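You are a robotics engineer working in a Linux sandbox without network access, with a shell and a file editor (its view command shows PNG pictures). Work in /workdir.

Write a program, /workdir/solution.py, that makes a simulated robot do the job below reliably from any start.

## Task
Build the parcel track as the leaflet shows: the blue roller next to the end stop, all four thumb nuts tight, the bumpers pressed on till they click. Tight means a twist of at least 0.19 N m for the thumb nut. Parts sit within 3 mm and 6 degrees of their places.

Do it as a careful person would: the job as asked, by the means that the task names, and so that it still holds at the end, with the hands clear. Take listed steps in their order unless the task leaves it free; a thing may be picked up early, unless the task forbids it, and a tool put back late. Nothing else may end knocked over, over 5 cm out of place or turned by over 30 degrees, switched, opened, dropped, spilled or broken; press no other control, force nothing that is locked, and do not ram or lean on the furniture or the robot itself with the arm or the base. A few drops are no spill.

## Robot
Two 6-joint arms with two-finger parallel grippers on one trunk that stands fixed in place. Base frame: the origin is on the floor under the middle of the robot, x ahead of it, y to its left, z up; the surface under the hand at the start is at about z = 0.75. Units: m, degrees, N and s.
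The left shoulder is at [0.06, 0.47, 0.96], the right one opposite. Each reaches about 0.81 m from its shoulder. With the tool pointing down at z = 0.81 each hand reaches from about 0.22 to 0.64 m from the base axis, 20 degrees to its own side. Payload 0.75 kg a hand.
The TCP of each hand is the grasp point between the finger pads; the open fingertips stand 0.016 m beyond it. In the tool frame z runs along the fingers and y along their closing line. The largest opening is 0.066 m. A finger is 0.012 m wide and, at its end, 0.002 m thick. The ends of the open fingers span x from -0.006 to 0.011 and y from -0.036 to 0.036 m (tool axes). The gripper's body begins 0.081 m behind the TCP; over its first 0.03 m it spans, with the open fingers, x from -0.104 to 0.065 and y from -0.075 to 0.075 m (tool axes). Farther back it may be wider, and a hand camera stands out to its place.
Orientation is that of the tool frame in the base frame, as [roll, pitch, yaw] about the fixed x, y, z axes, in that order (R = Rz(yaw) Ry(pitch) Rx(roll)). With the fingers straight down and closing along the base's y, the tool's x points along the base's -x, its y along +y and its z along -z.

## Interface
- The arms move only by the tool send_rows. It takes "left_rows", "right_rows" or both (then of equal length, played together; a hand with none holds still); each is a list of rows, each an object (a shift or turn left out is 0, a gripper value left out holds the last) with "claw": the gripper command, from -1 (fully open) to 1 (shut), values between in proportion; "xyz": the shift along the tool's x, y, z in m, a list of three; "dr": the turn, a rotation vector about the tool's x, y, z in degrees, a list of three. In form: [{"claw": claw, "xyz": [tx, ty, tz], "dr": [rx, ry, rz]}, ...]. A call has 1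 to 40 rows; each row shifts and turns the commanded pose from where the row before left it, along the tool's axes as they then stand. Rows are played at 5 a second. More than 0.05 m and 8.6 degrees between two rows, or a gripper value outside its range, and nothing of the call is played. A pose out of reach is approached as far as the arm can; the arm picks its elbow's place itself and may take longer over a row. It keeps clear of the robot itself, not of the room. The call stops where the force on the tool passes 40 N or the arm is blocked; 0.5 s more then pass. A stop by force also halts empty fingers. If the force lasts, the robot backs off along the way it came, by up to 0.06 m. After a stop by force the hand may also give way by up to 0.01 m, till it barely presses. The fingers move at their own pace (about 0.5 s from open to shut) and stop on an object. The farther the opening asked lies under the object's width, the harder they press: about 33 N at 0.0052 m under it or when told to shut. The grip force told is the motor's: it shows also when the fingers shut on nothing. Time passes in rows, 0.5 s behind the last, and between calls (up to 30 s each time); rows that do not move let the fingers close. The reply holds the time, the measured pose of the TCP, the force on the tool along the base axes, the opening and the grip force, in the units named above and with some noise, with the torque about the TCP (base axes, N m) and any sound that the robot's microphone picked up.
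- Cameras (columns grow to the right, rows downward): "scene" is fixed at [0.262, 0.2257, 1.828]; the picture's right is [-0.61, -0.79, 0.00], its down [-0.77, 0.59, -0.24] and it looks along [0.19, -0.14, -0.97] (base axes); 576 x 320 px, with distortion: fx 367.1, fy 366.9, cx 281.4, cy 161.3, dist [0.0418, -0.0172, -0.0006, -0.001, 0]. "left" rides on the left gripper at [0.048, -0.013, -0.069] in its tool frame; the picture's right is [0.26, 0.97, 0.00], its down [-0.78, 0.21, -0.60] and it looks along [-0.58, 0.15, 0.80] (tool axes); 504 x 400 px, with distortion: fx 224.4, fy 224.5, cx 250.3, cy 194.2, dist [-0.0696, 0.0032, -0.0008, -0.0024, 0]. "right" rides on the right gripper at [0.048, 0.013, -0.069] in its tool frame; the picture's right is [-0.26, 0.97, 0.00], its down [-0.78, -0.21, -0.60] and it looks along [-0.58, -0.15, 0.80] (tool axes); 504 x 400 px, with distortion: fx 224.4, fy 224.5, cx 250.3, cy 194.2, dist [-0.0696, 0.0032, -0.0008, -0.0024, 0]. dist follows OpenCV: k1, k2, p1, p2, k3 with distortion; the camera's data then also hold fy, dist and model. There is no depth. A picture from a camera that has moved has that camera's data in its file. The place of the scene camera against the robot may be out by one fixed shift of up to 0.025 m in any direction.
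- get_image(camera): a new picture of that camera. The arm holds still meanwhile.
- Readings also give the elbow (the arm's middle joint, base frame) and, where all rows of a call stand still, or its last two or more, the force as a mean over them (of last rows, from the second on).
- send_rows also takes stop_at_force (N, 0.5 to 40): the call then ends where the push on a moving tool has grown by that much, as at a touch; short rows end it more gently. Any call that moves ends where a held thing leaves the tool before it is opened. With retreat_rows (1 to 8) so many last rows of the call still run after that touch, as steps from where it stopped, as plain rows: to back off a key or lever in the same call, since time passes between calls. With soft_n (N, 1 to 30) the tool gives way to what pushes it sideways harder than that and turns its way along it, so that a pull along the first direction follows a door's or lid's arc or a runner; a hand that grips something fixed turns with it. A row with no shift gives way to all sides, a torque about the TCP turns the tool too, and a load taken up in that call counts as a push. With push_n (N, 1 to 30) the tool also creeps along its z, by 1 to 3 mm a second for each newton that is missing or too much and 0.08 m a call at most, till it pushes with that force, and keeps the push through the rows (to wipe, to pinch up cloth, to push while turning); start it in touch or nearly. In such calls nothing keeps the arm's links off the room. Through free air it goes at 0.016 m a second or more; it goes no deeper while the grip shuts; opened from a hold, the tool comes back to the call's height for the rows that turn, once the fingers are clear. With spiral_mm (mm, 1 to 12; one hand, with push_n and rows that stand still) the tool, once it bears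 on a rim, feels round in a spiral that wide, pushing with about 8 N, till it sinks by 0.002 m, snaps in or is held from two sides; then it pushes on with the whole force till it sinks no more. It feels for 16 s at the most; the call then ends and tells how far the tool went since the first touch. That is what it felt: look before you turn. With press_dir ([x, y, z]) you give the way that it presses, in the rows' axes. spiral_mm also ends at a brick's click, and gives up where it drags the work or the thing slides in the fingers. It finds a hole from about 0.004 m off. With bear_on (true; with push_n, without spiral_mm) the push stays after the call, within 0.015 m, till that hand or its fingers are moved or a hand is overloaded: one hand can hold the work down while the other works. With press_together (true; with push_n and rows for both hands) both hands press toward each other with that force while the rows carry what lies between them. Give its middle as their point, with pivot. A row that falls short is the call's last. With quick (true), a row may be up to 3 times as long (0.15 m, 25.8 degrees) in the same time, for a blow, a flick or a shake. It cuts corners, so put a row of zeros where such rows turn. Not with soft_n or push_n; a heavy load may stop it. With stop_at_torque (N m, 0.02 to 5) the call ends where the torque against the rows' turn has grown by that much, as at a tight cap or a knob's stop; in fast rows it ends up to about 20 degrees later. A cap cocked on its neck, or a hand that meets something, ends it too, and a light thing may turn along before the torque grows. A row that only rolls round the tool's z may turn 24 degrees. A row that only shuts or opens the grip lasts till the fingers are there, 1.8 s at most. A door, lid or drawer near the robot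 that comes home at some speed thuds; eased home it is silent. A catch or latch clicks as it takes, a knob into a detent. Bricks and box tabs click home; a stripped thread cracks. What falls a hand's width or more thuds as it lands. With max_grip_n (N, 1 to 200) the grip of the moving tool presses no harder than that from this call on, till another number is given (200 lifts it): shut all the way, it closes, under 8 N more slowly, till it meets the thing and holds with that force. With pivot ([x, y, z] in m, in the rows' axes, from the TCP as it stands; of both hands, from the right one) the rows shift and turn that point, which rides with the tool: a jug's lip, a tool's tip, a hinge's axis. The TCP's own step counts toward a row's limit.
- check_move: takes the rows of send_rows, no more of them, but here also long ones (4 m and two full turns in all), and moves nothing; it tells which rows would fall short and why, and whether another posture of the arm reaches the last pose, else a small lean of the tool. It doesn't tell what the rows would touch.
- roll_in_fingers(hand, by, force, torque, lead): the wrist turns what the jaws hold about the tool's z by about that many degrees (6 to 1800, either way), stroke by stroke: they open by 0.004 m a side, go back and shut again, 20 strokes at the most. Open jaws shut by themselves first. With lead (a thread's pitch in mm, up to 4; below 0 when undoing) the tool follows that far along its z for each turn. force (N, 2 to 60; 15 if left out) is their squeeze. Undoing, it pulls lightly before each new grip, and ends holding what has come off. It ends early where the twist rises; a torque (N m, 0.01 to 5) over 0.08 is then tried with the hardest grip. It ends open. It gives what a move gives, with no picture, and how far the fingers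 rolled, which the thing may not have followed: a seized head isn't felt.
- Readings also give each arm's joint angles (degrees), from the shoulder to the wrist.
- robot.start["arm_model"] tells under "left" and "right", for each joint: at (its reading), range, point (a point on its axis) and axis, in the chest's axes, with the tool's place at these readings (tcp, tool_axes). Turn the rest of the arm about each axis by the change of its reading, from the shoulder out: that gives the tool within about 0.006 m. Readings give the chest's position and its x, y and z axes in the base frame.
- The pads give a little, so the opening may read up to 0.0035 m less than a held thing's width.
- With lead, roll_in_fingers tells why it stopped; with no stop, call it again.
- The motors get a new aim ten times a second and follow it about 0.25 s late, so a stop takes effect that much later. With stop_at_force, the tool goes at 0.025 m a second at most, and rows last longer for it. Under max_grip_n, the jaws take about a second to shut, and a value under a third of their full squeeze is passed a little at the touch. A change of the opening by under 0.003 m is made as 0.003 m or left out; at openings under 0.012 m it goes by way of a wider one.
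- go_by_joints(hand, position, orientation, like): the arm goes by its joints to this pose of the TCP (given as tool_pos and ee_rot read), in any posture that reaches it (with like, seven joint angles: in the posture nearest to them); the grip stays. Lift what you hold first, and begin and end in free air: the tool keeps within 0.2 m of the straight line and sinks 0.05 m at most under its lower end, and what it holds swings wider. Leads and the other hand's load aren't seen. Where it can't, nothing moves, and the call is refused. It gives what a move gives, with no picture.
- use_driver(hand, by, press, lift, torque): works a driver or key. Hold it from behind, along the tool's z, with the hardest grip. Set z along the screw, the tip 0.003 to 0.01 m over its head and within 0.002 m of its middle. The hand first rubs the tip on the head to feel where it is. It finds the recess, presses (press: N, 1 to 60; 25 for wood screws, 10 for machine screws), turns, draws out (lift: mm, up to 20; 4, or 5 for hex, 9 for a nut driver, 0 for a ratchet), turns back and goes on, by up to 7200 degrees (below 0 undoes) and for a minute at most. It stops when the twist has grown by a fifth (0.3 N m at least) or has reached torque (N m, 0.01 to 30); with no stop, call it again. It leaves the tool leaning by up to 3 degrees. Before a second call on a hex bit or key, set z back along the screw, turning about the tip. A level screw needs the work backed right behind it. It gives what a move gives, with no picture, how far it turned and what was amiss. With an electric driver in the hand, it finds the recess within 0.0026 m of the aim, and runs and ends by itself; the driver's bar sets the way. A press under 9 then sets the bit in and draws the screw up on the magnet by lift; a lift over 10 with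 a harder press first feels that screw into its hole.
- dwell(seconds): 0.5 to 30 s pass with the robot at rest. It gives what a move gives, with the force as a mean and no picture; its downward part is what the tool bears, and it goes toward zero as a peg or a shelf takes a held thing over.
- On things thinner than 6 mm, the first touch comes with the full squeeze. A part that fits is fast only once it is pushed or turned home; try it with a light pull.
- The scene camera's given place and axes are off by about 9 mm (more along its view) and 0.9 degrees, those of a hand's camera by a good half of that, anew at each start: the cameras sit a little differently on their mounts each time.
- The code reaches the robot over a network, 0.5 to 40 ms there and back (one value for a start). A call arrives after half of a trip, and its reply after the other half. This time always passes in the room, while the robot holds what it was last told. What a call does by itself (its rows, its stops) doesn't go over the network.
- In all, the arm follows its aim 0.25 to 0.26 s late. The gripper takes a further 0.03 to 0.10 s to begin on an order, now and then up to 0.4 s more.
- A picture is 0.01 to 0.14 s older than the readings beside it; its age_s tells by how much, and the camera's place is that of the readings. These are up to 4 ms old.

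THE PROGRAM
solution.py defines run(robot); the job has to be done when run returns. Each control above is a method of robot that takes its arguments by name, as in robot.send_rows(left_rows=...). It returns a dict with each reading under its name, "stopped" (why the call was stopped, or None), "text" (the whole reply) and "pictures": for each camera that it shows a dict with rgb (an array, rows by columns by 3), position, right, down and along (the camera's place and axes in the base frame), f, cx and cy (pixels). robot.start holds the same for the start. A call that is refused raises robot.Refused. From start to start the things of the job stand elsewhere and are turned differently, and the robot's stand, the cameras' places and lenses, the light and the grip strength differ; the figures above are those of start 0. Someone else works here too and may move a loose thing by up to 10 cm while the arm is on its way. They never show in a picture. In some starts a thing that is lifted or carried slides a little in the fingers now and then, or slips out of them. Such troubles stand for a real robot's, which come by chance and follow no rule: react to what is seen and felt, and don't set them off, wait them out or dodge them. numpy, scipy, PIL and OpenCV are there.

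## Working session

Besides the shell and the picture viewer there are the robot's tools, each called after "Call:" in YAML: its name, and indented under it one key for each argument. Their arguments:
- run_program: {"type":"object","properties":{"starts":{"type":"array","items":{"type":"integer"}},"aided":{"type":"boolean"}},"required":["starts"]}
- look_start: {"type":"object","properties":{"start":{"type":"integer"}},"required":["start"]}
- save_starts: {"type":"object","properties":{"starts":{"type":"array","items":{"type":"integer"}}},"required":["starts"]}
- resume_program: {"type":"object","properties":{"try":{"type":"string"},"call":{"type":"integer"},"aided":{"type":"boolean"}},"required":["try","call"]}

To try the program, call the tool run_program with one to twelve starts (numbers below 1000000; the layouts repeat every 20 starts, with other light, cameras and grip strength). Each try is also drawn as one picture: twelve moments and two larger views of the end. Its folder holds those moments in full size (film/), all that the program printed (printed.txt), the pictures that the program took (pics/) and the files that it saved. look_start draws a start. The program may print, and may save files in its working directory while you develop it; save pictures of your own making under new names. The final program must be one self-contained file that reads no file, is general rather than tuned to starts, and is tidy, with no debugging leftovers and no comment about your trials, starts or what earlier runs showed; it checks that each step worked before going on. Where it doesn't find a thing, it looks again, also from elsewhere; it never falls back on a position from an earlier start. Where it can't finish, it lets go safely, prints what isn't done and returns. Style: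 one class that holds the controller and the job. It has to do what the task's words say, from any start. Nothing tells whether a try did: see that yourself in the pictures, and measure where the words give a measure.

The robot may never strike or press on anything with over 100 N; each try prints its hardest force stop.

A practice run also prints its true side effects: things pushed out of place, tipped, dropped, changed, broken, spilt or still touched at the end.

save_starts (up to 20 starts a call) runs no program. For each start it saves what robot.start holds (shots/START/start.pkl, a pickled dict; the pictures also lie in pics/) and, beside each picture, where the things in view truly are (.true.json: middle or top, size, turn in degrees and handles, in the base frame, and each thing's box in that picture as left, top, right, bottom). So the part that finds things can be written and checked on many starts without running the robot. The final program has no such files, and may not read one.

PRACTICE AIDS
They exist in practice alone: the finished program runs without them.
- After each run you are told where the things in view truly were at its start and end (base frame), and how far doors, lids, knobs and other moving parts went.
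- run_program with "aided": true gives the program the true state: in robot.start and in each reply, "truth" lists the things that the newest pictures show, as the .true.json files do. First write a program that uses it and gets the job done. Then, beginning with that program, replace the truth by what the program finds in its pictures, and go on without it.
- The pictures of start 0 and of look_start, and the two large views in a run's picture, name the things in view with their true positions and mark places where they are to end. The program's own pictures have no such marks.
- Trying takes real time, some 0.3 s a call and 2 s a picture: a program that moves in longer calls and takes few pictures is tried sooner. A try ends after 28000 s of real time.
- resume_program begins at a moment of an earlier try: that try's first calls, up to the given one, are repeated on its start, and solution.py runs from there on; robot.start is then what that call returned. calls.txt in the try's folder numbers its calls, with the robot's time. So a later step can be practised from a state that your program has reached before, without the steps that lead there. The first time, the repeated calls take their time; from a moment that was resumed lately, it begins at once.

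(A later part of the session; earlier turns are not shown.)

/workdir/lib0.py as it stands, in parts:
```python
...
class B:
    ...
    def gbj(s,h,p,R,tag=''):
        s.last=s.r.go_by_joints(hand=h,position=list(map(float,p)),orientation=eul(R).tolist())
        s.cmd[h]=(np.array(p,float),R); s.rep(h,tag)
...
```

View /workdir/v/m.png

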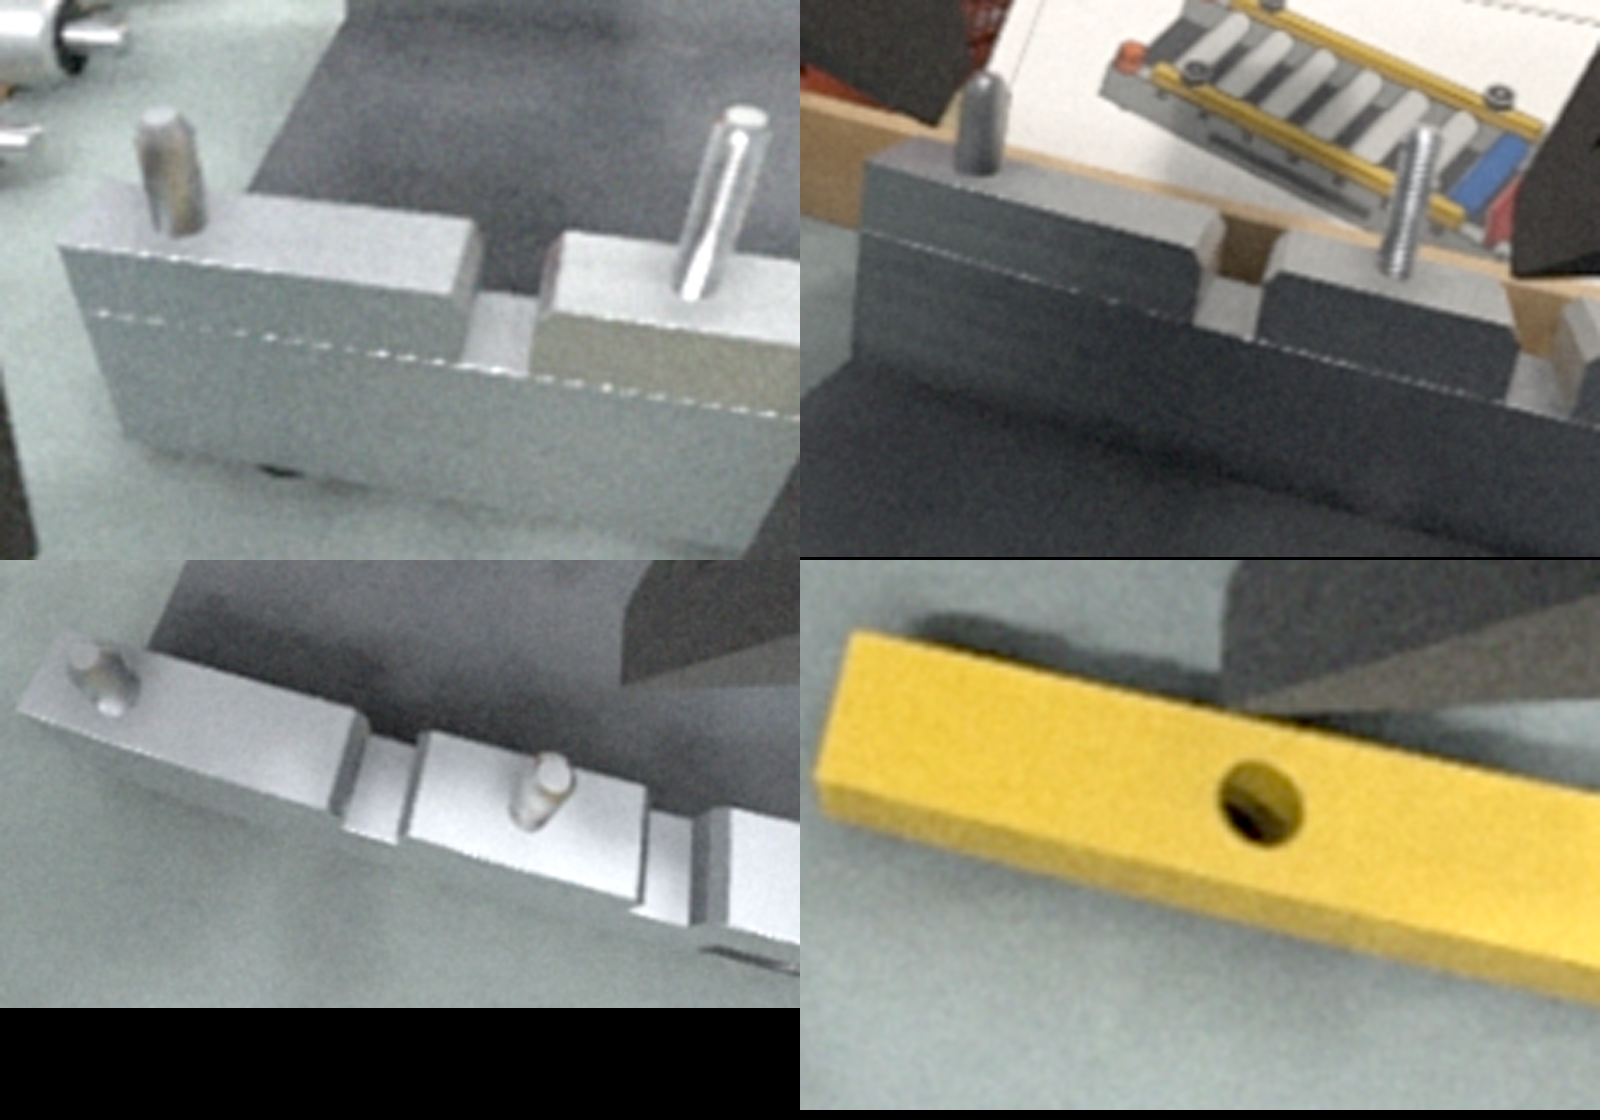

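View /workdir/v/m2.png

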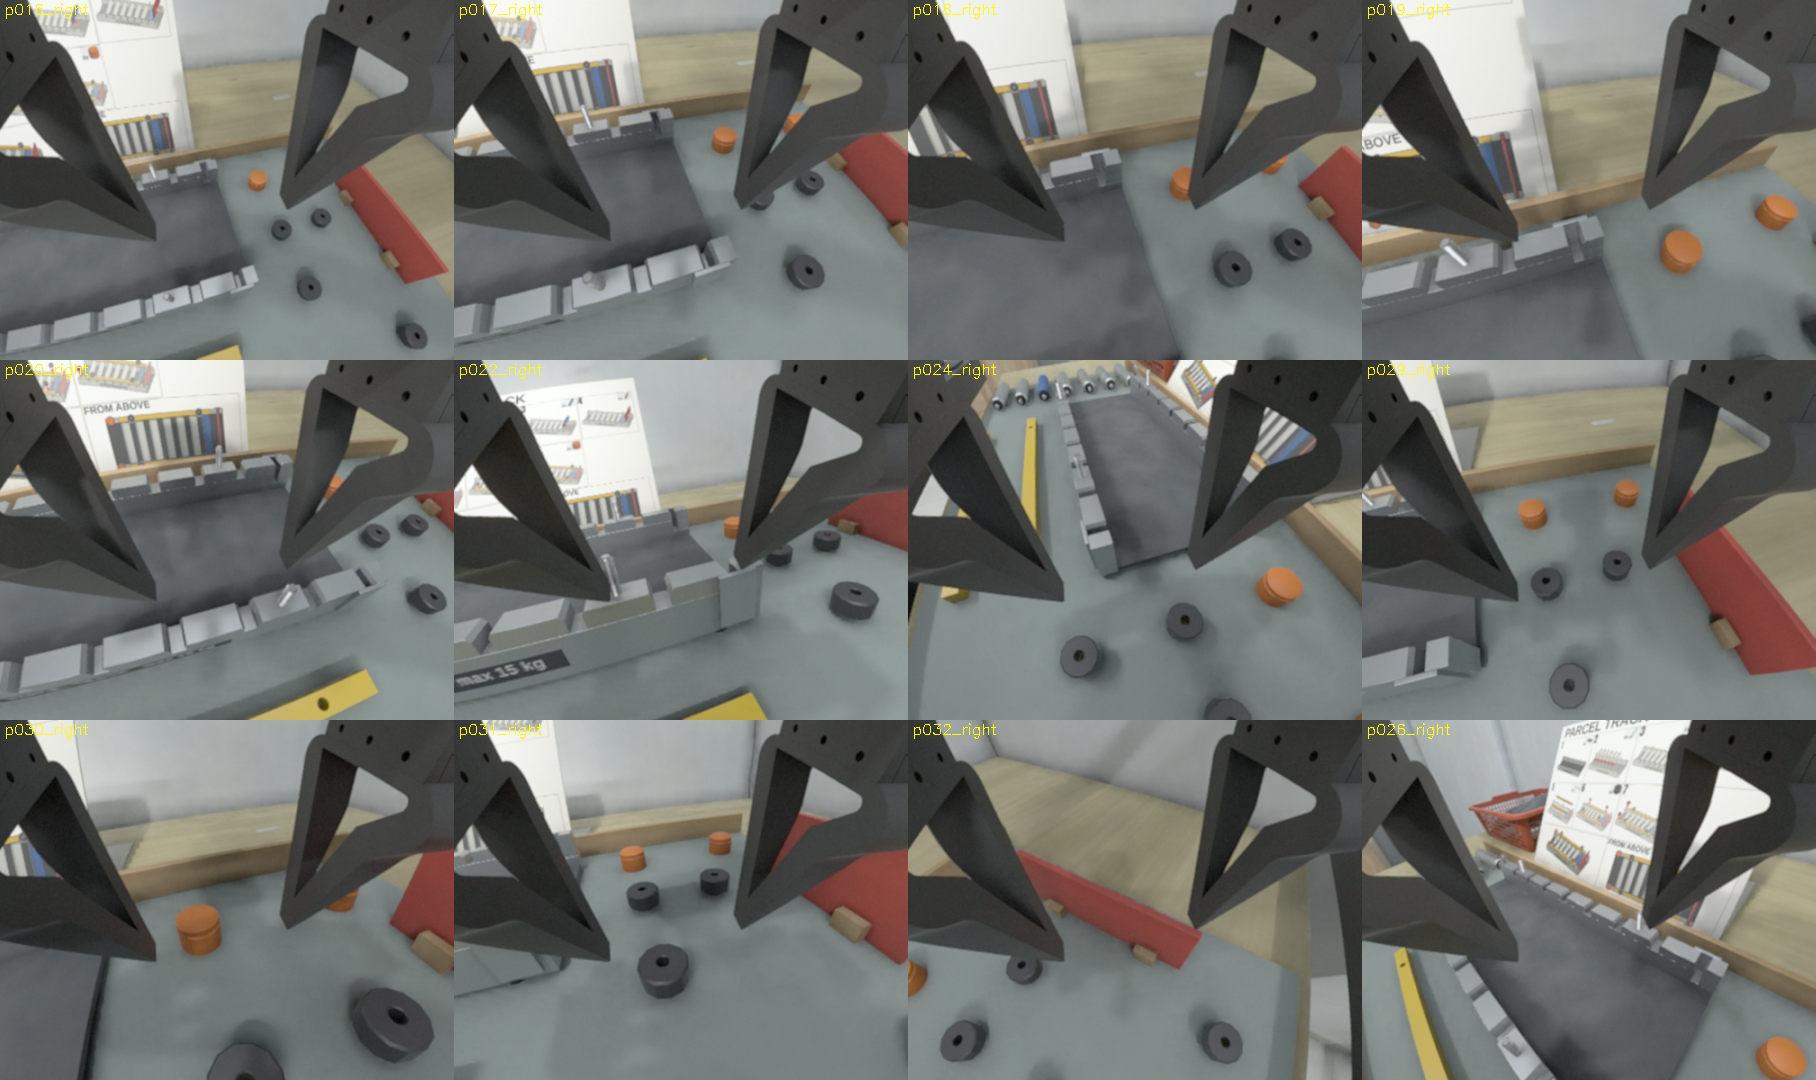

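```bash
mkdir -p /workdir/src; cd /workdir; cat > src/a_geom.py <<'E'
import itertools

import cv2
import numpy as np
from scipy.spatial import ConvexHull
from scipy.spatial.transform import Rotation

EX, EY, EZ = np.eye(3)


# ---------------------------------------------------------------- rigid motions

def unit(v):
    return np.asarray(v, float) / np.linalg.norm(v)


def turn(axis, degrees):
    return Rotation.from_rotvec(unit(axis) * np.radians(degrees)).as_matrix()


def pose(position=(0, 0, 0), rotation=None):
    T = np.eye(4)
    T[:3, 3] = position
    if rotation is not None:
        T[:3, :3] = rotation
    return T


def inverse(T):
    return pose(-T[:3, :3].T @ T[:3, 3], T[:3, :3].T)


def carry(T, points):
    return np.asarray(points, float) @ T[:3, :3].T + T[:3, 3]


def rotvec(R):
    return Rotation.from_matrix(R).as_rotvec()


def motion(twist, centre=(0, 0, 0)):
    """The motion that turns by twist[3:] (rad) about centre and then shifts by twist[:3]."""
    R = Rotation.from_rotvec(twist[3:]).as_matrix()
    return pose(twist[:3] + np.asarray(centre) - R @ np.asarray(centre), R)


def difference(A, B):
    """The twist about B's origin that takes pose B to pose A."""
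    return np.r_[A[:3, 3] - B[:3, 3], rotvec(A[:3, :3] @ B[:3, :3].T)]


def spread(mm, degrees, axes=np.eye(3)):
    """Covariance of a twist from its standard deviations along and about the given axes."""
    C = np.zeros((6, 6))
    C[:3, :3] = axes @ np.diag((np.ones(3) * mm / 1000) ** 2) @ axes.T
    C[3:, 3:] = axes @ np.diag(np.radians(np.ones(3) * degrees) ** 2) @ axes.T
    return C


E
cat > src/c_vision.py <<'E'
# ---------------------------------------------------------------- shapes

def polyhedron(corners, paint, edges=True, step=0.003):
    """A convex solid: its planes, and points with directions along its edges."""
    corners = np.asarray(corners, float)
    planes = np.unique(np.round(ConvexHull(corners).equations, 7) + 0.0, axis=0)
    on = np.abs(corners @ planes[:, :3].T + planes[:, 3]) < 1e-6
    points, tangents = [np.zeros((0, 3))], [np.zeros((0, 3))]
    for i, j in itertools.combinations(range(len(corners)), 2):
        if edges and (on[i] & on[j]).sum() >= 2:
            span = corners[j] - corners[i]
            n = max(1, round(np.linalg.norm(span) / step))
            points.append(corners[i] + np.outer((np.arange(n) + 0.5) / n, span))
            tangents.append(np.tile(unit(span), (n, 1)))
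    return dict(planes=planes, tube=None, paint=paint, points=np.vstack(points), tangents=np.vstack(tangents),
                hull=corners)


def box(xs, ys, zs, paint, **options):
    return polyhedron(list(itertools.product(xs, ys, zs)), paint, **options)


def cylinder(a, b, radius, paint, cap=None, rims=(0, 1), sides=True, step=0.003):
    """A round solid from a to b. Its side outline depends on the view and is made in outline()."""
    a, b = np.asarray(a, float), np.asarray(b, float)
    axis = unit(b - a)
    u = unit(np.cross(axis, EX if abs(axis[0]) < 0.9 else EY))
    angles = np.linspace(0, 2 * np.pi, max(14, round(2 * np.pi * radius / step)), endpoint=False)
    ring = np.outer(np.cos(angles), u) + np.outer(np.sin(angles), np.cross(axis, u))
    n = max(2, round(np.linalg.norm(b - a) / step)) if sides else 0
    return dict(planes=np.array([np.r_[-axis, axis @ a], np.r_[axis, -axis @ b]]), tube=(a, axis, radius),
                paint=paint, cap=cap or paint, spine=a + np.outer((np.arange(n) + 0.5) / max(n, 1), b - a),
                points=np.vstack([np.zeros((0, 3))] + [(a, b)[k] + radius * ring for k in rims]),
                tangents=np.vstack([np.zeros((0, 3))] + [np.cross(axis, ring) for _ in rims]),
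                hull=np.vstack([a + 1.03 * radius * ring, b + 1.03 * radius * ring]))


def outline(solids, eye):
    """Points and directions of all edges that may show from eye (in the solids' own frame)."""
    points, tangents = [s["points"] for s in solids], [s["tangents"] for s in solids]
    for s in solids:
        if s["tube"] is not None and len(s["spine"]):
            a, axis, radius = s["tube"]
            out = eye - a - axis * ((eye - a) @ axis)
            cosine = min(1.0, radius / np.linalg.norm(out))
            for side in (-1, 1):
                offset = cosine * unit(out) + side * np.sqrt(1 - cosine ** 2) * np.cross(axis, unit(out))
                points.append(s["spine"] + radius * offset)
                tangents.append(np.tile(axis, (len(s["spine"]), 1)))
    return np.vstack(points), np.vstack(tangents)


def cast(things, eye, rays):
    """Distance and expected colour of what each ray meets first among things = [(solids, pose)]."""
    depth = np.full(len(rays), np.inf)
    colour = np.full((len(rays), 3), np.nan)
    for solids, T in things:
        o, v = carry(inverse(T), eye), rays @ T[:3, :3]
        for s in solids:
            slope, gap = v @ s["planes"][:, :3].T, s["planes"][:, :3] @ o + s["planes"][:, 3]
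            t = -gap / np.where(np.abs(slope) < 1e-12, 1e-12, slope)
            entries = np.where(slope <= -1e-12, t, -np.inf)
            near, far = entries.max(1), np.where(slope > -1e-12, t, np.inf).min(1)
            side = np.zeros(len(rays), bool)
            if s["tube"] is not None:
                a, axis, radius = s["tube"]
                w, f = o - a - axis * ((o - a) @ axis), v - np.outer(v @ axis, axis)
                A, B = (f * f).sum(1) + 1e-12, f @ w
                root = B * B - A * (w @ w - radius ** 2)
                first = (-B - np.sqrt(np.abs(root))) / A
                side = first > near
                near = np.maximum(near, first)
                far = np.where(root > 0, np.minimum(far, (-B + np.sqrt(np.abs(root))) / A), -np.inf)
            hit = np.flatnonzero((near < far) & (near > 0) & (near < depth))
            if not len(hit):
                continue
            normal = s["planes"][entries[hit].argmax(1), :3]
            top, flank = np.array(PAINT[s.get("cap", s["paint"])], float)[:, None]
            if s["tube"] is not None:
                normal = np.where(side[hit, None], (w + f[hit] * near[hit, None]) / radius, normal)
                top, flank = np.where(side[hit, None], np.array(PAINT[s["paint"]], float)[:, None], [top, flank])
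            up = np.clip(normal @ T[2, :3], 0, 1)[:, None] ** 2
            depth[hit], colour[hit] = near[hit], flank + up * (top - flank)
    return depth, colour


# ---------------------------------------------------------------- pictures

def make_view(picture):
    """A picture with its lens, its given pose and its brightness-normalised colour gradients."""
    u, _, v = np.linalg.svd(np.array([picture["right"], picture["down"], picture["along"]], float).T)
    rgb = np.asarray(picture["rgb"], np.float32)
    smooth = cv2.GaussianBlur(rgb, (0, 0), 0.8)
    level = cv2.GaussianBlur(rgb.mean(2), (0, 0), 3.0)[..., None] + 0.12 * rgb.mean()
    slopes = [cv2.Sobel(smooth, cv2.CV_32F, *d, ksize=3, scale=1 / 8) / level for d in ((1, 0), (0, 1))]
    return dict(rgb=rgb, slopes=slopes, given=pose(picture["position"], u @ v),
                focal=np.array([picture["f"], picture.get("fy", picture["f"])], float),
                centre=np.array([picture["cx"], picture["cy"]], float),
                dist=np.array(picture.get("dist", [0] * 5), float))


def project(view, Q):
    """Pixels of points given in the camera's frame; points far outside the view land far outside the picture."""
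    k1, k2, p1, p2, k3 = view["dist"]
    z = np.maximum(Q[..., 2], 1e-4)
    x, y = Q[..., 0] / z, Q[..., 1] / z
    r2 = np.minimum(x * x + y * y, 2.6)
    k = 1 + r2 * (k1 + r2 * (k2 + r2 * k3))
    bent = np.stack([x * k + 2 * p1 * x * y + p2 * (r2 + 2 * x * x),
                     y * k + p1 * (r2 + 2 * y * y) + 2 * p2 * x * y], -1)
    return bent * view["focal"] + view["centre"]


def sight(view, pixels):
    """Unit rays in the camera's frame through the given pixels."""
    pixels = np.asarray(pixels, float)
    Q = np.concatenate([(pixels - view["centre"]) / view["focal"], np.ones(pixels.shape[:-1] + (1,))], -1)
    for _ in range(12):
        Q[..., :2] += (pixels - project(view, Q)) / view["focal"]
    return Q / np.linalg.norm(Q, axis=-1, keepdims=True)


def sample(image, pixels):
    pixels = np.clip(pixels, -9, 2000).astype(np.float32)
    return cv2.remap(image, pixels[..., 0], pixels[..., 1], cv2.INTER_LINEAR)


def within(view, pixels, margin=3):
    size = np.array(view["rgb"].shape[1::-1])
    return ((pixels > margin) & (pixels < size - 1 - margin)).all(-1)


def expected_edges(view, camera, targets, others, limit=700):
    """Edge points of the targets that should show, with their normals in the picture and their colour steps."""
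    eye, to_camera = camera[:3, 3], inverse(camera)
    found = [(outline(solids, carry(inverse(T), eye)), T) for solids, T in targets]
    P = np.vstack([carry(T, o[0]) for o, T in found])
    along = np.vstack([o[1] @ T[:3, :3].T for o, T in found])
    uv = project(view, carry(to_camera, P))
    tangent = project(view, carry(to_camera, P + 1e-4 * along)) - uv
    length = np.linalg.norm(tangent, axis=1)
    distance = np.linalg.norm(P - eye, axis=1)
    keep = within(view, uv) & (length * distance > 0.2e-4 * view["focal"][0])
    if "blind" in view:
        keep &= sample(view["blind"], uv[None])[0] == 0 if len(uv) else keep
    P, uv, distance = P[keep], uv[keep], distance[keep]
    normal = tangent[keep] @ [[0, 1], [-1, 0]] / length[keep, None]
    keep = cast(targets + others, eye, (P - eye) / distance[:, None])[0] > distance - 0.0008
    P, uv, normal = P[keep], uv[keep], normal[keep]
    rays = sight(view, np.vstack([uv + 1.2 * normal, uv - 1.2 * normal])) @ camera[:3, :3].T
    ahead, behind = np.split(cast(targets + others, eye, rays)[1], 2)
    step = (ahead - behind) / (0.5 * (ahead + behind).mean(1, keepdims=True) + 12)
    size = np.nan_to_num(np.linalg.norm(step, axis=1))
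    keep = np.flatnonzero(size > 0.3)
    cells = np.c_[np.round(uv[keep] / 2.5), np.round(normal[keep] * 1.4)]
    keep = keep[np.sort(np.unique(cells, axis=0, return_index=True)[1])]
    keep = keep[np.linspace(0, len(keep) - 1, min(limit, len(keep))).astype(int)]
    return dict(P=P[keep], normal=normal[keep], step=step[keep] / size[keep, None], size=size[keep])


def response(view, edges, pixels):
    """How strongly each edge's colour step shows at pixels (edges by candidates by 2)."""
    du, dv = (np.einsum("nkc,nc->nk", sample(g, pixels), edges["step"]) for g in view["slopes"])
    value = du * edges["normal"][:, :1] + dv * edges["normal"][:, 1:]
    skew = np.abs(dv * edges["normal"][:, :1] - du * edges["normal"][:, 1:])
    if "blind" in view:
        value = value * (sample(view["blind"], pixels) == 0)
    return value, skew


def pixel_jacobian(view, camera, P, centre):
    to_camera = inverse(camera)
    uv = project(view, carry(to_camera, P))
    moves = [np.tile(e, (len(P), 1)) for e in np.eye(3)] + [np.cross(e, P - centre) for e in np.eye(3)]
    return uv, np.stack([(project(view, carry(to_camera, P + 1e-5 * m)) - uv) / 1e-5 for m in moves], -1)


def align(view, camera, targets, others, centre, prior, tries=1500):
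    """Move the targets as one body about centre till their edges lie on those of the picture.

    Returns the twist, the information that the picture gives on it, the share of the expected edges
    that were found, and their number."""
    rng = np.random.default_rng(0)
    values, vectors = np.linalg.eigh(prior)
    root = vectors * np.sqrt(np.maximum(values, 0))
    nothing = dict(twist=np.zeros(6), information=np.zeros((6, 6)), share=0.0, count=0)

    def edges_at(z):
        M = motion(root @ z, centre)
        edges = expected_edges(view, camera, [(s, M @ T) for s, T in targets], others)
        edges["P"] = carry(inverse(M), edges["P"])
        return edges

    def linear(edges, z):
        twist = root @ z
        uv, J = pixel_jacobian(view, camera, carry(motion(twist, centre), edges["P"]), centre + twist[:3])
        return uv, J @ root

    def refine(edges, z, windows):
        for window in windows:
            uv, J = linear(edges, z)
            J = np.einsum("nd,ndk->nk", edges["normal"], J)
            offsets = np.arange(-window - 1, window + 1.01, 0.5)
            value, skew = response(view, edges, uv[:, None] + offsets[None, :, None] * edges["normal"][:, None])
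            before, middle, after = value[:, :-2], value[:, 1:-1], value[:, 2:]
            peak = (middle >= before) & (middle > after) & (middle > 0.025 + 1.2 * skew[:, 1:-1])
            merit = peak * np.sqrt(np.clip(middle, 0, 0.3)) * np.exp(-0.5 * (offsets[1:-1] / (0.7 * window)) ** 2)
            rows, k = np.arange(len(uv)), merit.argmax(1)
            a, b, c = before[rows, k], middle[rows, k], after[rows, k]
            miss = offsets[k + 1] + 0.25 * np.clip((a - c) / np.minimum(a - 2 * b + c, -1e-9), -1, 1)
            trust = (merit[rows, k] > 0) * np.clip(b / 0.1, 0, 1)
            dz = np.zeros(6)
            for _ in range(4):
                left = miss - J @ dz
                weight = trust / (1 + (left / (0.25 * window)) ** 2) ** 2
                H = (J.T * weight) @ J / (0.4 * window) ** 2
                dz = np.linalg.solve(H + np.eye(6), (J.T * weight) @ miss / (0.4 * window) ** 2 - z)
            z = z + dz
        return z, weight, (trust > 0) & (np.abs(miss - J @ dz) < 1.0)

    edges = edges_at(np.zeros(6))
    if len(edges["P"]) < 8:
        return nothing
    few = {k: v[::1 + len(v) // 260] for k, v in edges.items()}
    uv, J = linear(few, np.zeros(6))
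    wander = np.sqrt((J ** 2).sum((1, 2)).mean())
    guesses = [np.zeros(6)]
    if wander > 1.5:
        pool = np.vstack([np.zeros(6), 1.3 * rng.standard_normal((tries, 6))])
        for narrowing in (0.35, 0.18, 0.08, None):
            value, skew = response(view, few, uv[:, None] + np.einsum("ndk,hk->nhd", J, pool))
            score = np.clip(value - 0.7 * skew, -0.02, 0.1).sum(0) / 0.1 - 1.0 * (pool ** 2).sum(1)
            best = pool[np.argsort(-score)[:40]]
            if narrowing:
                pool = np.vstack([best, np.repeat(best, tries // 40, 0)
                                  + narrowing * rng.standard_normal((tries // 40 * 40, 6))])
        for z in best:
            if len(guesses) < 6 and all(np.sqrt(((J @ (z - g)) ** 2).sum(1).mean()) > 2 for g in guesses):
                guesses.append(z)
    fits = [refine(few, z, (5, 4, 3, 2.5, 2)) for z in guesses]
    z = max(fits, key=lambda f: f[1].sum() - 0.5 * f[0] @ f[0])[0]
    for windows in ((3, 2.5, 2), (2, 2, 2)):
        edges = edges_at(z)
        if len(edges["P"]) < 8:
            return nothing
        z, weight, good = refine(edges, z, windows)
    twist = root @ z
    P = carry(motion(twist, centre), edges["P"])
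    uv, J = pixel_jacobian(view, camera, P, centre + twist[:3])
    J = np.einsum("nd,ndk->nk", edges["normal"], J)
    information = (J.T * weight) @ J / (0.4 ** 2 * (1 + weight.sum() / 25))
    return dict(twist=twist, information=information, share=float(good.mean()), count=int(good.sum()),
                pixels=uv, good=good, weight=weight, far=float(np.linalg.norm(z)))


E
cat > dev.py <<'E'
import pickle,json,glob,sys
for f in ('a_geom','c_vision'): exec(open(f'/workdir/src/{f}.py').read())
np.set_printoptions(precision=4,suppress=True,linewidth=170)
PAINT=dict(rail=((155,158,165),(80,88,90)),floor=((72,72,82),(40,40,45)),mat=((100,114,110),(100,90,60)),guide=((205,170,45),(140,115,30)),wood=((160,130,85),(120,90,55)),
 steel=((170,170,172),(130,132,135)),peg=((150,150,155),(90,90,92)),black=((30,30,32),(25,25,27)),blue=((45,90,170),(30,60,120)),nut=((58,58,63),(40,40,44)),bumper=((215,105,35),(160,70,22)),red=((175,50,45),(140,35,32)),
 hole=((60,50,15),(60,50,15)),paper=((215,215,208),(215,215,208)),table=((140,130,90),(140,130,90)))
PAR=dict(xc=0.075,w=0.016,top=0.797,depth=0.011,slot=0.008,cx=0.0025,cz=0.003,pitch=0.046,y0=0.0,yl=0.2,yr=-0.2,floor=0.766,sy1=0.115,sy2=-0.115,sh=0.028,sr=0.003,py=0.185,ph=0.015,pr=0.004,ey=-0.18,ew=0.008,wall=0.002,bot=0.76)
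def frame_solids(**k):
    p=type('P',(),{**PAR,**k});S=[box((-p.xc+p.w/2,p.xc-p.w/2),(p.yr,p.yl),(p.bot,p.floor),'floor')]
    sl=[p.y0+p.pitch*i for i in range(3,-4,-1)]
    zf=p.top-p.depth
    for x in(-p.xc,p.xc):
        xs=(x-p.w/2,x+p.w/2)
        S.append(box(xs,(p.ey+p.ew/2,p.yl),(p.bot,zf),'rail'))
        for i in range(8):
            prof=[]
            if i==0: prof+=[(p.yl,zf),(p.yl,p.top)]
            else: y=sl[i-1]-p.slot/2;prof+=[(y,zf),(y,p.top-p.cz),(y-p.cx,p.top)]
            if i==7: y=p.ey+p.ew/2;prof+=[(y,zf),(y,p.top)]
            else: y=sl[i]+p.slot/2;prof+=[(y,zf),(y,p.top-p.cz),(y+p.cx,p.top)]
            S.append(polyhedron([(a,b,c) for a in xs for b,c in prof],'rail'))
        S.append(box(xs,(p.yr,p.ey-p.ew/2),(p.bot,p.top),'rail'))
        for y in(p.sy1,p.sy2): S.append(cylinder((x,y,p.top),(x,y,p.top+p.sh),p.sr,'steel'))
        S.append(cylinder((x,p.py,p.top),(x,p.py,p.top+p.ph),p.pr,'peg',rims=(0,)))
    return S
ROOM=[box((-.265,.115),(-.42,.43),(.75,.758),'mat',edges=False),box((-.28,.6),(-.8,.8),(.7,.75),'table',edges=False),box((.11,.116),(-.42,.43),(.758,.783),'wood',edges=False)]
def roller(paint): return [cylinder((-.063,0,0),(.063,0,0),.013,paint,cap='black'),cylinder((-.083,0,0),(.083,0,0),.003,'steel')]
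GUIDE=[box((-.0075,.0075),(-.155,.155),(-.007,.007),'guide')]+[cylinder((0,y,0),(0,y,.00705),.004,'hole',rims=(1,),sides=False) for y in(-.115,.115)]
NUT=[cylinder((0,0,-.003),(0,0,.009),.013,'nut')]
BUMP=[cylinder((0,0,-.011),(0,0,.011),.0135,'bumper')]
STOP=[box((-.083,.083),(-.003,.003),(-.031,.031),'red')]
def truth_things(s):
    T={}
    for c in('scene','left','right'):
        for t in json.load(open(f'/workdir/shots/{s}/pics/000_{c}.true.json'))['things']: T[(t['name'],tuple(t['centre']))]=t['yaw']
    out=[]
    for (n,c),y in T.items():
        so,a={'steel roller':(roller('steel'),90),'brake roller':(roller('blue'),90),'side guide':(GUIDE,90),'thumb nut':(NUT,0),'entry bumper':(BUMP,0),'end stop':(STOP,90)}[n]
        out.append((so,pose(c,turn(EZ,y+a))))
        if n=='end stop': F=pose((c[0]+.07,c[1]+.38,0))
    return out,F
def draw(view,camera,targets,others=[],sc=2,fit=None):
    im=(255*(view['rgb']/np.percentile(view['rgb'],99)).clip(0,1)**.7).astype(np.uint8)[:,:,::-1]
    im=cv2.resize(im,None,fx=sc,fy=sc,interpolation=cv2.INTER_CUBIC)
    if fit is None:
        e=expected_edges(view,camera,targets,others,3000);uv=project(view,carry(inverse(camera),e['P']));good=np.ones(len(uv),bool)
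    else: uv,good=fit.get('pixels',[]),fit.get('good',[])
    for p,g in zip(uv,good): cv2.circle(im,tuple(np.round(((p+.5)*sc-.5)*16).astype(int)),16,(0,255,0) if g else (0,0,255),-1,cv2.LINE_AA,4)
    return im[::-1,::-1].copy()
def tile(ims,cols,out='/workdir/v/m.png'):
    ims=list(ims);H=max(i.shape[0] for i in ims);W=max(i.shape[1] for i in ims)
    ims=[cv2.copyMakeBorder(i,0,H-i.shape[0],0,W-i.shape[1],0) for i in ims]
    while len(ims)%cols: ims.append(np.zeros_like(ims[0]))
    cv2.imwrite(out,np.vstack([np.hstack(ims[i:i+cols]) for i in range(0,len(ims),cols)]))
E
cat > t1.py <<'E'
from dev import *
import time
R='runs/004_start10/'
things,F=truth_things(10)
FS=frame_solids()
res={};ims=[]
for h in('left','right'):
  fs=sorted(glob.glob(R+f'p*_{h}.pkl'))
  ds=[pickle.load(open(f,'rb')) for f in fs]
  mx=np.percentile([d['pictures'][h]['rgb'].mean(2) for d in ds],85,axis=0)
  blind=cv2.dilate(cv2.morphologyEx((mx<(45 if h=='left' else 62)).astype(np.uint8),cv2.MORPH_OPEN,np.ones((3,3))),np.ones((9,9)))
  ims.append(np.dstack([blind*255]*3)[::-1,::-1])
  for f,d in zip(fs,ds):
    v=make_view(d['pictures'][h]);v['blind']=blind
    t=time.time();c=v['given'][:3,3]
    fit=align(v,v['given'],[(FS,F)]+things,[(ROOM,F)],c,spread(7,2.5),tries=4000)
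    cam=inverse(motion(fit['twist'],c))@v['given']
    dd=difference(cam,v['given'])
    print(f[-14:],'%.2f %d'%(fit['share'],fit['count']),np.round(dd[:3]*1e3,1),np.round(np.degrees(dd[3:]),1),'%.1fs'%(time.time()-t))
    res[f]=(cam,blind,fit['share'])
    if len(ims)%18 in(1,2,5,7) or f[-13:-9] in ('p015',): ims.append(draw(v,cam,[],fit=fit,sc=1))
    elif h=='right' and f[-14:-10] in('p016','p017','p020','p022'): ims.append(draw(v,cam,[],fit=fit,sc=1))
pickle.dump(res,open('v/res.pkl','wb'))
tile(ims,3)
E
python3 t1.py
```

```text
/p000_left.pkl 0.26 180 [ 8.1 -8.3 -1.8] [ 1.9 -0.4  1.8] 0.6s
/p001_left.pkl 0.28 197 [  7.2 -10.   -4.8] [ 2.3 -0.1  1. ] 0.6s
/p002_left.pkl 0.36 180 [  6.3 -10.2  -3.2] [ 1.8 -0.4  1.5] 0.6s
/p003_left.pkl 0.31 146 [6.5 6.9 1. ] [ 0.4 -0.4  1.8] 0.6s
/p004_left.pkl 0.28 199 [18.8 -6.8 -8.7] [ 0.4 -0.4  1.3] 0.6s
/p005_left.pkl 0.30 124 [  2.2 -14.    3.1] [ 0.3 -1.7  0.6] 0.5s
/p006_left.pkl 0.35 230 [ 16.9 -12.4  -2.3] [ 0.7 -0.2  1. ] 0.6s
/p007_left.pkl 0.32 127 [12.3 -9.7 -4.3] [-0.3 -2.3 -0.1] 0.5s
/p008_left.pkl 0.38 265 [ 1.7 -6.6 -2.8] [ 2.7 -0.   1.2] 0.7s
/p009_left.pkl 0.25 169 [ 8.7 -7.4 -2.9] [2.2 1.7 1. ] 0.6s
/p010_left.pkl 0.37 256 [ 0.5 -7.4 -0.3] [ 2.6 -0.4  1.2] 0.6s
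/p011_left.pkl 0.40 223 [ 4.1 -8.9  6.4] [2.4 0.8 0.9] 0.5s
/p012_left.pkl 0.34 235 [ 6.9 -2.  -4.8] [ 2.4 -0.2  1.3] 0.6s
/p013_left.pkl 0.70 491 [ 7.2 -2.5 -4. ] [2.3 0.7 0.9] 0.6s
/p014_left.pkl 0.39 270 [ 2.4 -6.8 -2. ] [2.3 0.8 0.9] 0.7s
/p015_left.pkl 0.33 232 [10.1 -9.6 -2.2] [2.2 1.4 0.8] 0.6s
p016_right.pkl 0.52 363 [ 13.7 -13.7  -2.6] [-1.   1.1 -2.9] 0.6s
p017_right.pkl 0.46 324 [ 12.7 -14.   -3.2] [-0.9  0.7 -2.6] 0.6s
p018_right.pkl 0.37 115 [ 0.2 -5.2  6.5] [-0.4  0.7 -2.2] 0.4s
p019_right.pkl 0.38 127 [ 5.5 -9.4 -4.3] [-1.2 -0.6 -4.3] 0.4s
p020_right.pkl 0.54 378 [ 14.1 -13.7  -2.8] [-1.   0.8 -2.6] 0.6s
p021_right.pkl 0.60 232 [10.5 -9.6  0.4] [-1.3  1.9 -3.6] 0.4s
p022_right.pkl 0.34 216 [ 11.6 -14.4   0.3] [ 0.3  0.7 -2.4] 0.5s
p023_right.pkl 0.41 131 [  8.3 -17.3  -2.1] [ 0.8  1.9 -2.4] 0.4s
p024_right.pkl 0.31 220 [ 3.2 -5.   6.4] [-0.7  0.6 -2.6] 0.7s
p025_right.pkl 0.32 223 [  5.  -11.8  -4. ] [-0.3  1.1 -3.3] 0.6s
p026_right.pkl 0.25 172 [-5.1  6.6  1.9] [-0.2 -0.2 -2.3] 0.6s
p027_right.pkl 0.42 291 [ 14.9 -16.9  -0.7] [ 0.1  4.8 -3.1] 0.6s
p028_right.pkl 0.41 226 [9.1 3.8 7.3] [-1.9  2.  -3.7] 0.5s
p029_right.pkl 0.59 239 [-0.7 -3.8  6.1] [-0.6  0.6 -2.7] 0.4s
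p030_right.pkl 0.56 77 [-1.3 -5.7  4.9] [ 1.   0.6 -2.8] 0.4s
p031_right.pkl 0.53 175 [-1.  -6.   4.2] [ 0.2  0.2 -2.7] 0.5s
p032_right.pkl 0.82 204 [-0.1 -1.4  5. ] [-0.7  1.  -2.6] 0.4s
```

View /workdir/v/m.png

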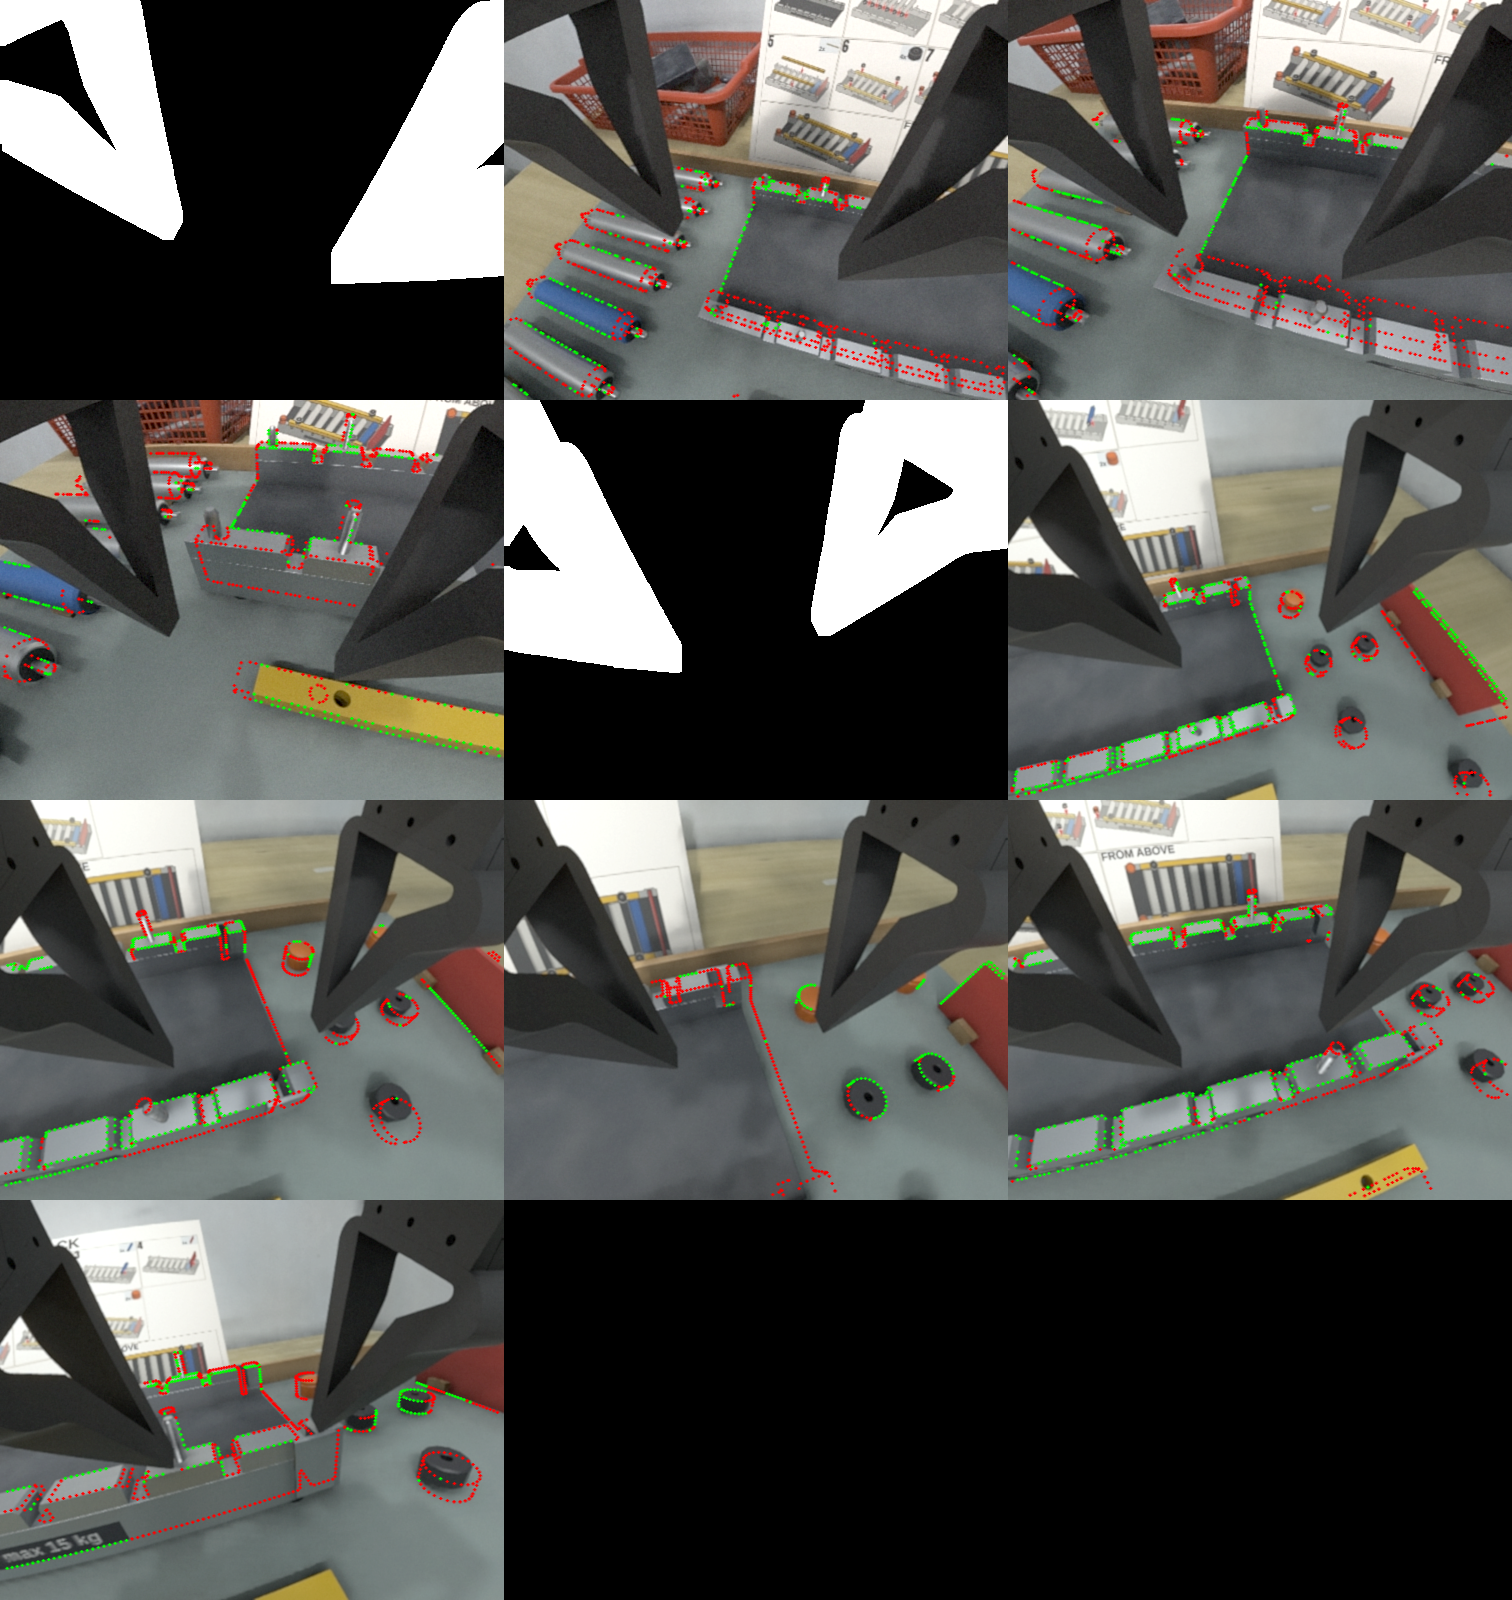

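```bash
cd /workdir; cat > t2.py <<'E'
from dev import *
import dev,time
R='runs/004_start10/'
things,F=truth_things(10)
F=pose((0.46,0.055,0))
res=pickle.load(open('v/res.pkl','rb'))
V=[]
for f,(cam,blind,_) in res.items():
    h='left' if 'left' in f else 'right'
    n=int(f.split('/')[-1][1:4])
    if n in(13,29,30,31,32,11,27,28): continue
    v=make_view(pickle.load(open(f,'rb'))['pictures'][h]);v['blind']=blind;v['f']=f
    m=np.r_[0.001,-0.005,-0.002,np.radians([2.3,0,1.1])] if h=='left' else np.r_[0,-0.005,0.004,np.radians([-.7,.7,-2.7])]
    v['cam']=motion(m,v['given'][:3,3])@v['given'];V.append(v)
par=dict(PAR)
def reg(sp):
    FS=frame_solids(**par)
    for v in V:
        c=v['cam'][:3,3]
        fit=align(v,v['cam'],[(FS,F)],things+[(ROOM,F)],c,sp,tries=3000)
        v['cam']=inverse(motion(fit['twist'],c))@v['cam'];v['fit']=fit
    print(np.round([v['fit']['share'] for v in V],2))
def score(FS):
    s=0
    for v in V:
        if v['fit']['share']<0.4: continue
        e=expected_edges(v,v['cam'],[(FS,F)],[(ROOM,F)],2000)
        uv=project(v,carry(inverse(v['cam']),e['P']))
        val,sk=response(v,e,uv[:,None]); s+=np.sum(np.sqrt(np.clip(val,0,.3))-0.17)
    return s
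reg(spread(4,0.8))
for it,st in enumerate((0.002,0.001,0.001,0.0005,0.0003)):
    for k in 'xc w sh ph py sy1 sy2 yl yr ey ew floor depth slot cx cz pitch sr pr bot'.split():
        s=st/(3 if k in('pitch','sr','pr','cx','xc') else 1)
        best=score(frame_solids(**par))
        for d in(s,-s):
            ok=False
            for _ in range(3):
                sc=score(frame_solids(**{**par,k:par[k]+d}))
                if sc>best: best=sc;par[k]+=d;ok=True
                else: break
            if ok:break
    print(it,round(best),{k:round(x*1e3,1) for k,x in par.items()},flush=True)
    reg(spread(2,0.5))
pickle.dump((par,{v['f']:v['cam'] for v in V}),open('v/res2.pkl','wb'))
for v in V:
    dd=difference(v['cam'],v['given']);print(v['f'][-14:],'%.2f'%v['fit']['share'],np.round(dd[:3]*1e3,1),np.round(np.degrees(dd[3:]),1))
tile([draw(v,v['cam'],[(frame_solids(**par),F)]+things,sc=1.5) for v in V if v['f'].split('/')[-1][:4] in('p001','p007','p015','p017','p022','p024')],2)
E
time python3 t2.py
```

```text
[0.66 0.6  0.55 0.64 0.67 0.68 0.35 0.3  0.62 0.52 0.68 0.61 0.26 0.4  0.64 0.55 0.51 0.63 0.65 0.6  0.44 0.41 0.48 0.42 0.66]
0 1948 {'xc': 75.0, 'w': 16.0, 'top': 797.0, 'depth': 11.0, 'slot': 8.0, 'cx': 2.5, 'cz': 3.0, 'pitch': 46.0, 'y0': 0.0, 'yl': 200.0, 'yr': -200.0, 'floor': 766.0, 'sy1': 115.0, 'sy2': -115.0, 'sh': 22.0, 'sr': 3.0, 'py': 183.0, 'ph': 17.0, 'pr': 3.3, 'ey': -182.0, 'ew': 8.0, 'wall': 2.0, 'bot': 758.0}
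[0.67 0.62 0.53 0.6  0.71 0.7  0.29 0.46 0.61 0.54 0.69 0.64 0.33 0.49 0.68 0.56 0.56 0.7  0.66 0.65 0.45 0.43 0.52 0.46 0.66]
1 2119 {'xc': 75.0, 'w': 17.0, 'top': 797.0, 'depth': 12.0, 'slot': 9.0, 'cx': 1.8, 'cz': 2.0, 'pitch': 46.0, 'y0': 0.0, 'yl': 200.0, 'yr': -200.0, 'floor': 765.0, 'sy1': 116.0, 'sy2': -115.0, 'sh': 22.0, 'sr': 3.0, 'py': 184.0, 'ph': 17.0, 'pr': 3.7, 'ey': -182.0, 'ew': 8.0, 'wall': 2.0, 'bot': 758.0}
[0.65 0.53 0.65 0.72 0.62 0.76 0.41 0.52 0.57 0.55 0.63 0.58 0.33 0.55 0.7  0.5  0.65 0.7  0.62 0.73 0.48 0.48 0.53 0.45 0.61]
2 2277 {'xc': 75.0, 'w': 17.0, 'top': 797.0, 'depth': 12.0, 'slot': 9.0, 'cx': 1.8, 'cz': 2.0, 'pitch': 46.0, 'y0': 0.0, 'yl': 200.0, 'yr': -200.0, 'floor': 763.0, 'sy1': 116.0, 'sy2': -115.0, 'sh': 22.0, 'sr': 3.0, 'py': 184.0, 'ph': 17.0, 'pr': 3.7, 'ey': -181.0, 'ew': 8.0, 'wall': 2.0, 'bot': 759.0}
[0.7  0.55 0.73 0.81 0.63 0.8  0.47 0.52 0.6  0.63 0.64 0.6  0.29 0.55 0.7  0.58 0.63 0.71 0.65 0.77 0.52 0.56 0.57 0.51 0.62]
3 2363 {'xc': 75.0, 'w': 17.0, 'top': 797.0, 'depth': 12.0, 'slot': 9.0, 'cx': 2.0, 'cz': 2.0, 'pitch': 46.0, 'y0': 0.0, 'yl': 200.0, 'yr': -200.0, 'floor': 762.5, 'sy1': 116.5, 'sy2': -115.0, 'sh': 22.0, 'sr': 3.0, 'py': 184.0, 'ph': 17.0, 'pr': 3.7, 'ey': -181.5, 'ew': 8.5, 'wall': 2.0, 'bot': 758.0}
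[0.67 0.55 0.75 0.78 0.63 0.83 0.43 0.54 0.63 0.64 0.65 0.61 0.32 0.58 0.71 0.59 0.63 0.73 0.66 0.75 0.52 0.57 0.6  0.54 0.62]
4 2389 {'xc': 75.0, 'w': 16.7, 'top': 797.0, 'depth': 11.7, 'slot': 8.7, 'cx': 2.1, 'cz': 2.3, 'pitch': 46.0, 'y0': 0.0, 'yl': 200.0, 'yr': -200.0, 'floor': 762.5, 'sy1': 116.2, 'sy2': -114.7, 'sh': 22.0, 'sr': 2.9, 'py': 184.0, 'ph': 16.7, 'pr': 3.8, 'ey': -181.5, 'ew': 8.8, 'wall': 2.0, 'bot': 758.0}
[0.65 0.65 0.79 0.83 0.71 0.85 0.47 0.55 0.64 0.67 0.71 0.7  0.35 0.56 0.72 0.65 0.62 0.75 0.7  0.75 0.53 0.57 0.61 0.55 0.64]
/p000_left.pkl 0.65 [ 12.4  -7.6 -11.3] [3.2 0.7 1.9]
/p001_left.pkl 0.65 [  9.3  -5.6 -12.4] [2.6 0.2 1.4]
/p002_left.pkl 0.79 [  5.9  -7.4 -11.7] [3.1 0.1 1.7]
/p003_left.pkl 0.83 [  5.3  -8.4 -11.1] [ 2.7 -0.3  1.9]
/p004_left.pkl 0.71 [  9.   -5.7 -13.9] [ 2.6 -0.4  1.5]
/p005_left.pkl 0.85 [ 9.2 -6.8 -8.7] [1.6 0.2 1.7]
/p006_left.pkl 0.47 [ 8.5 -6.1 -4.8] [ 0.6 -0.7  0.6]
/p007_left.pkl 0.55 [  8.7 -10.9  -4.9] [ 0.3 -1.2  1.2]
/p008_left.pkl 0.64 [  3.7 -13.1 -12.1] [2.2 0.2 1. ]
/p009_left.pkl 0.67 [  2.2 -14.8 -11.9] [2.1 1.1 0.8]
/p010_left.pkl 0.71 [  5.8 -12.7 -12.1] [1.9 1.  0.9]
/p012_left.pkl 0.70 [ 10.7  -5.2 -13.3] [2.2 0.5 1.3]
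/p014_left.pkl 0.35 [ 3.  -7.9 -1.1] [2.9 0.6 0.9]
/p015_left.pkl 0.56 [  8.1  -4.7 -12.4] [ 2.3 -0.2  0.9]
p016_right.pkl 0.72 [ 4.4 -9.  -2.4] [-0.9  1.3 -2.7]
p017_right.pkl 0.65 [ 3.9 -9.1 -1. ] [-1.1  1.4 -2.7]
p018_right.pkl 0.62 [ 0.4 -6.7 -0.3] [-1.3  1.3 -2.9]
p019_right.pkl 0.75 [-2.2 -7.8 -3.2] [-0.6  0.2 -2.9]
p020_right.pkl 0.70 [ 4.8 -9.  -1.6] [-0.9  1.3 -2.5]
p021_right.pkl 0.75 [ 0.2 -6.8 -2. ] [-0.6  1.4 -3.1]
p022_right.pkl 0.53 [ 4.7 -7.7 -3.8] [ 0.2  0.  -3.1]
p023_right.pkl 0.57 [ -3.3 -10.   -2.7] [ 0.8  1.6 -3.3]
p024_right.pkl 0.61 [ 0.6 -8.9 -5.1] [ 0.   1.1 -3.2]
p025_right.pkl 0.55 [ -2.6 -10.2  -5.8] [ 0.3  1.7 -2.9]
p026_right.pkl 0.64 [  0.7 -10.9  -6.5] [ 0.2  1.8 -2.7]
real	3m13.877s
user	3m14.017s
sys	0m2.724s
```

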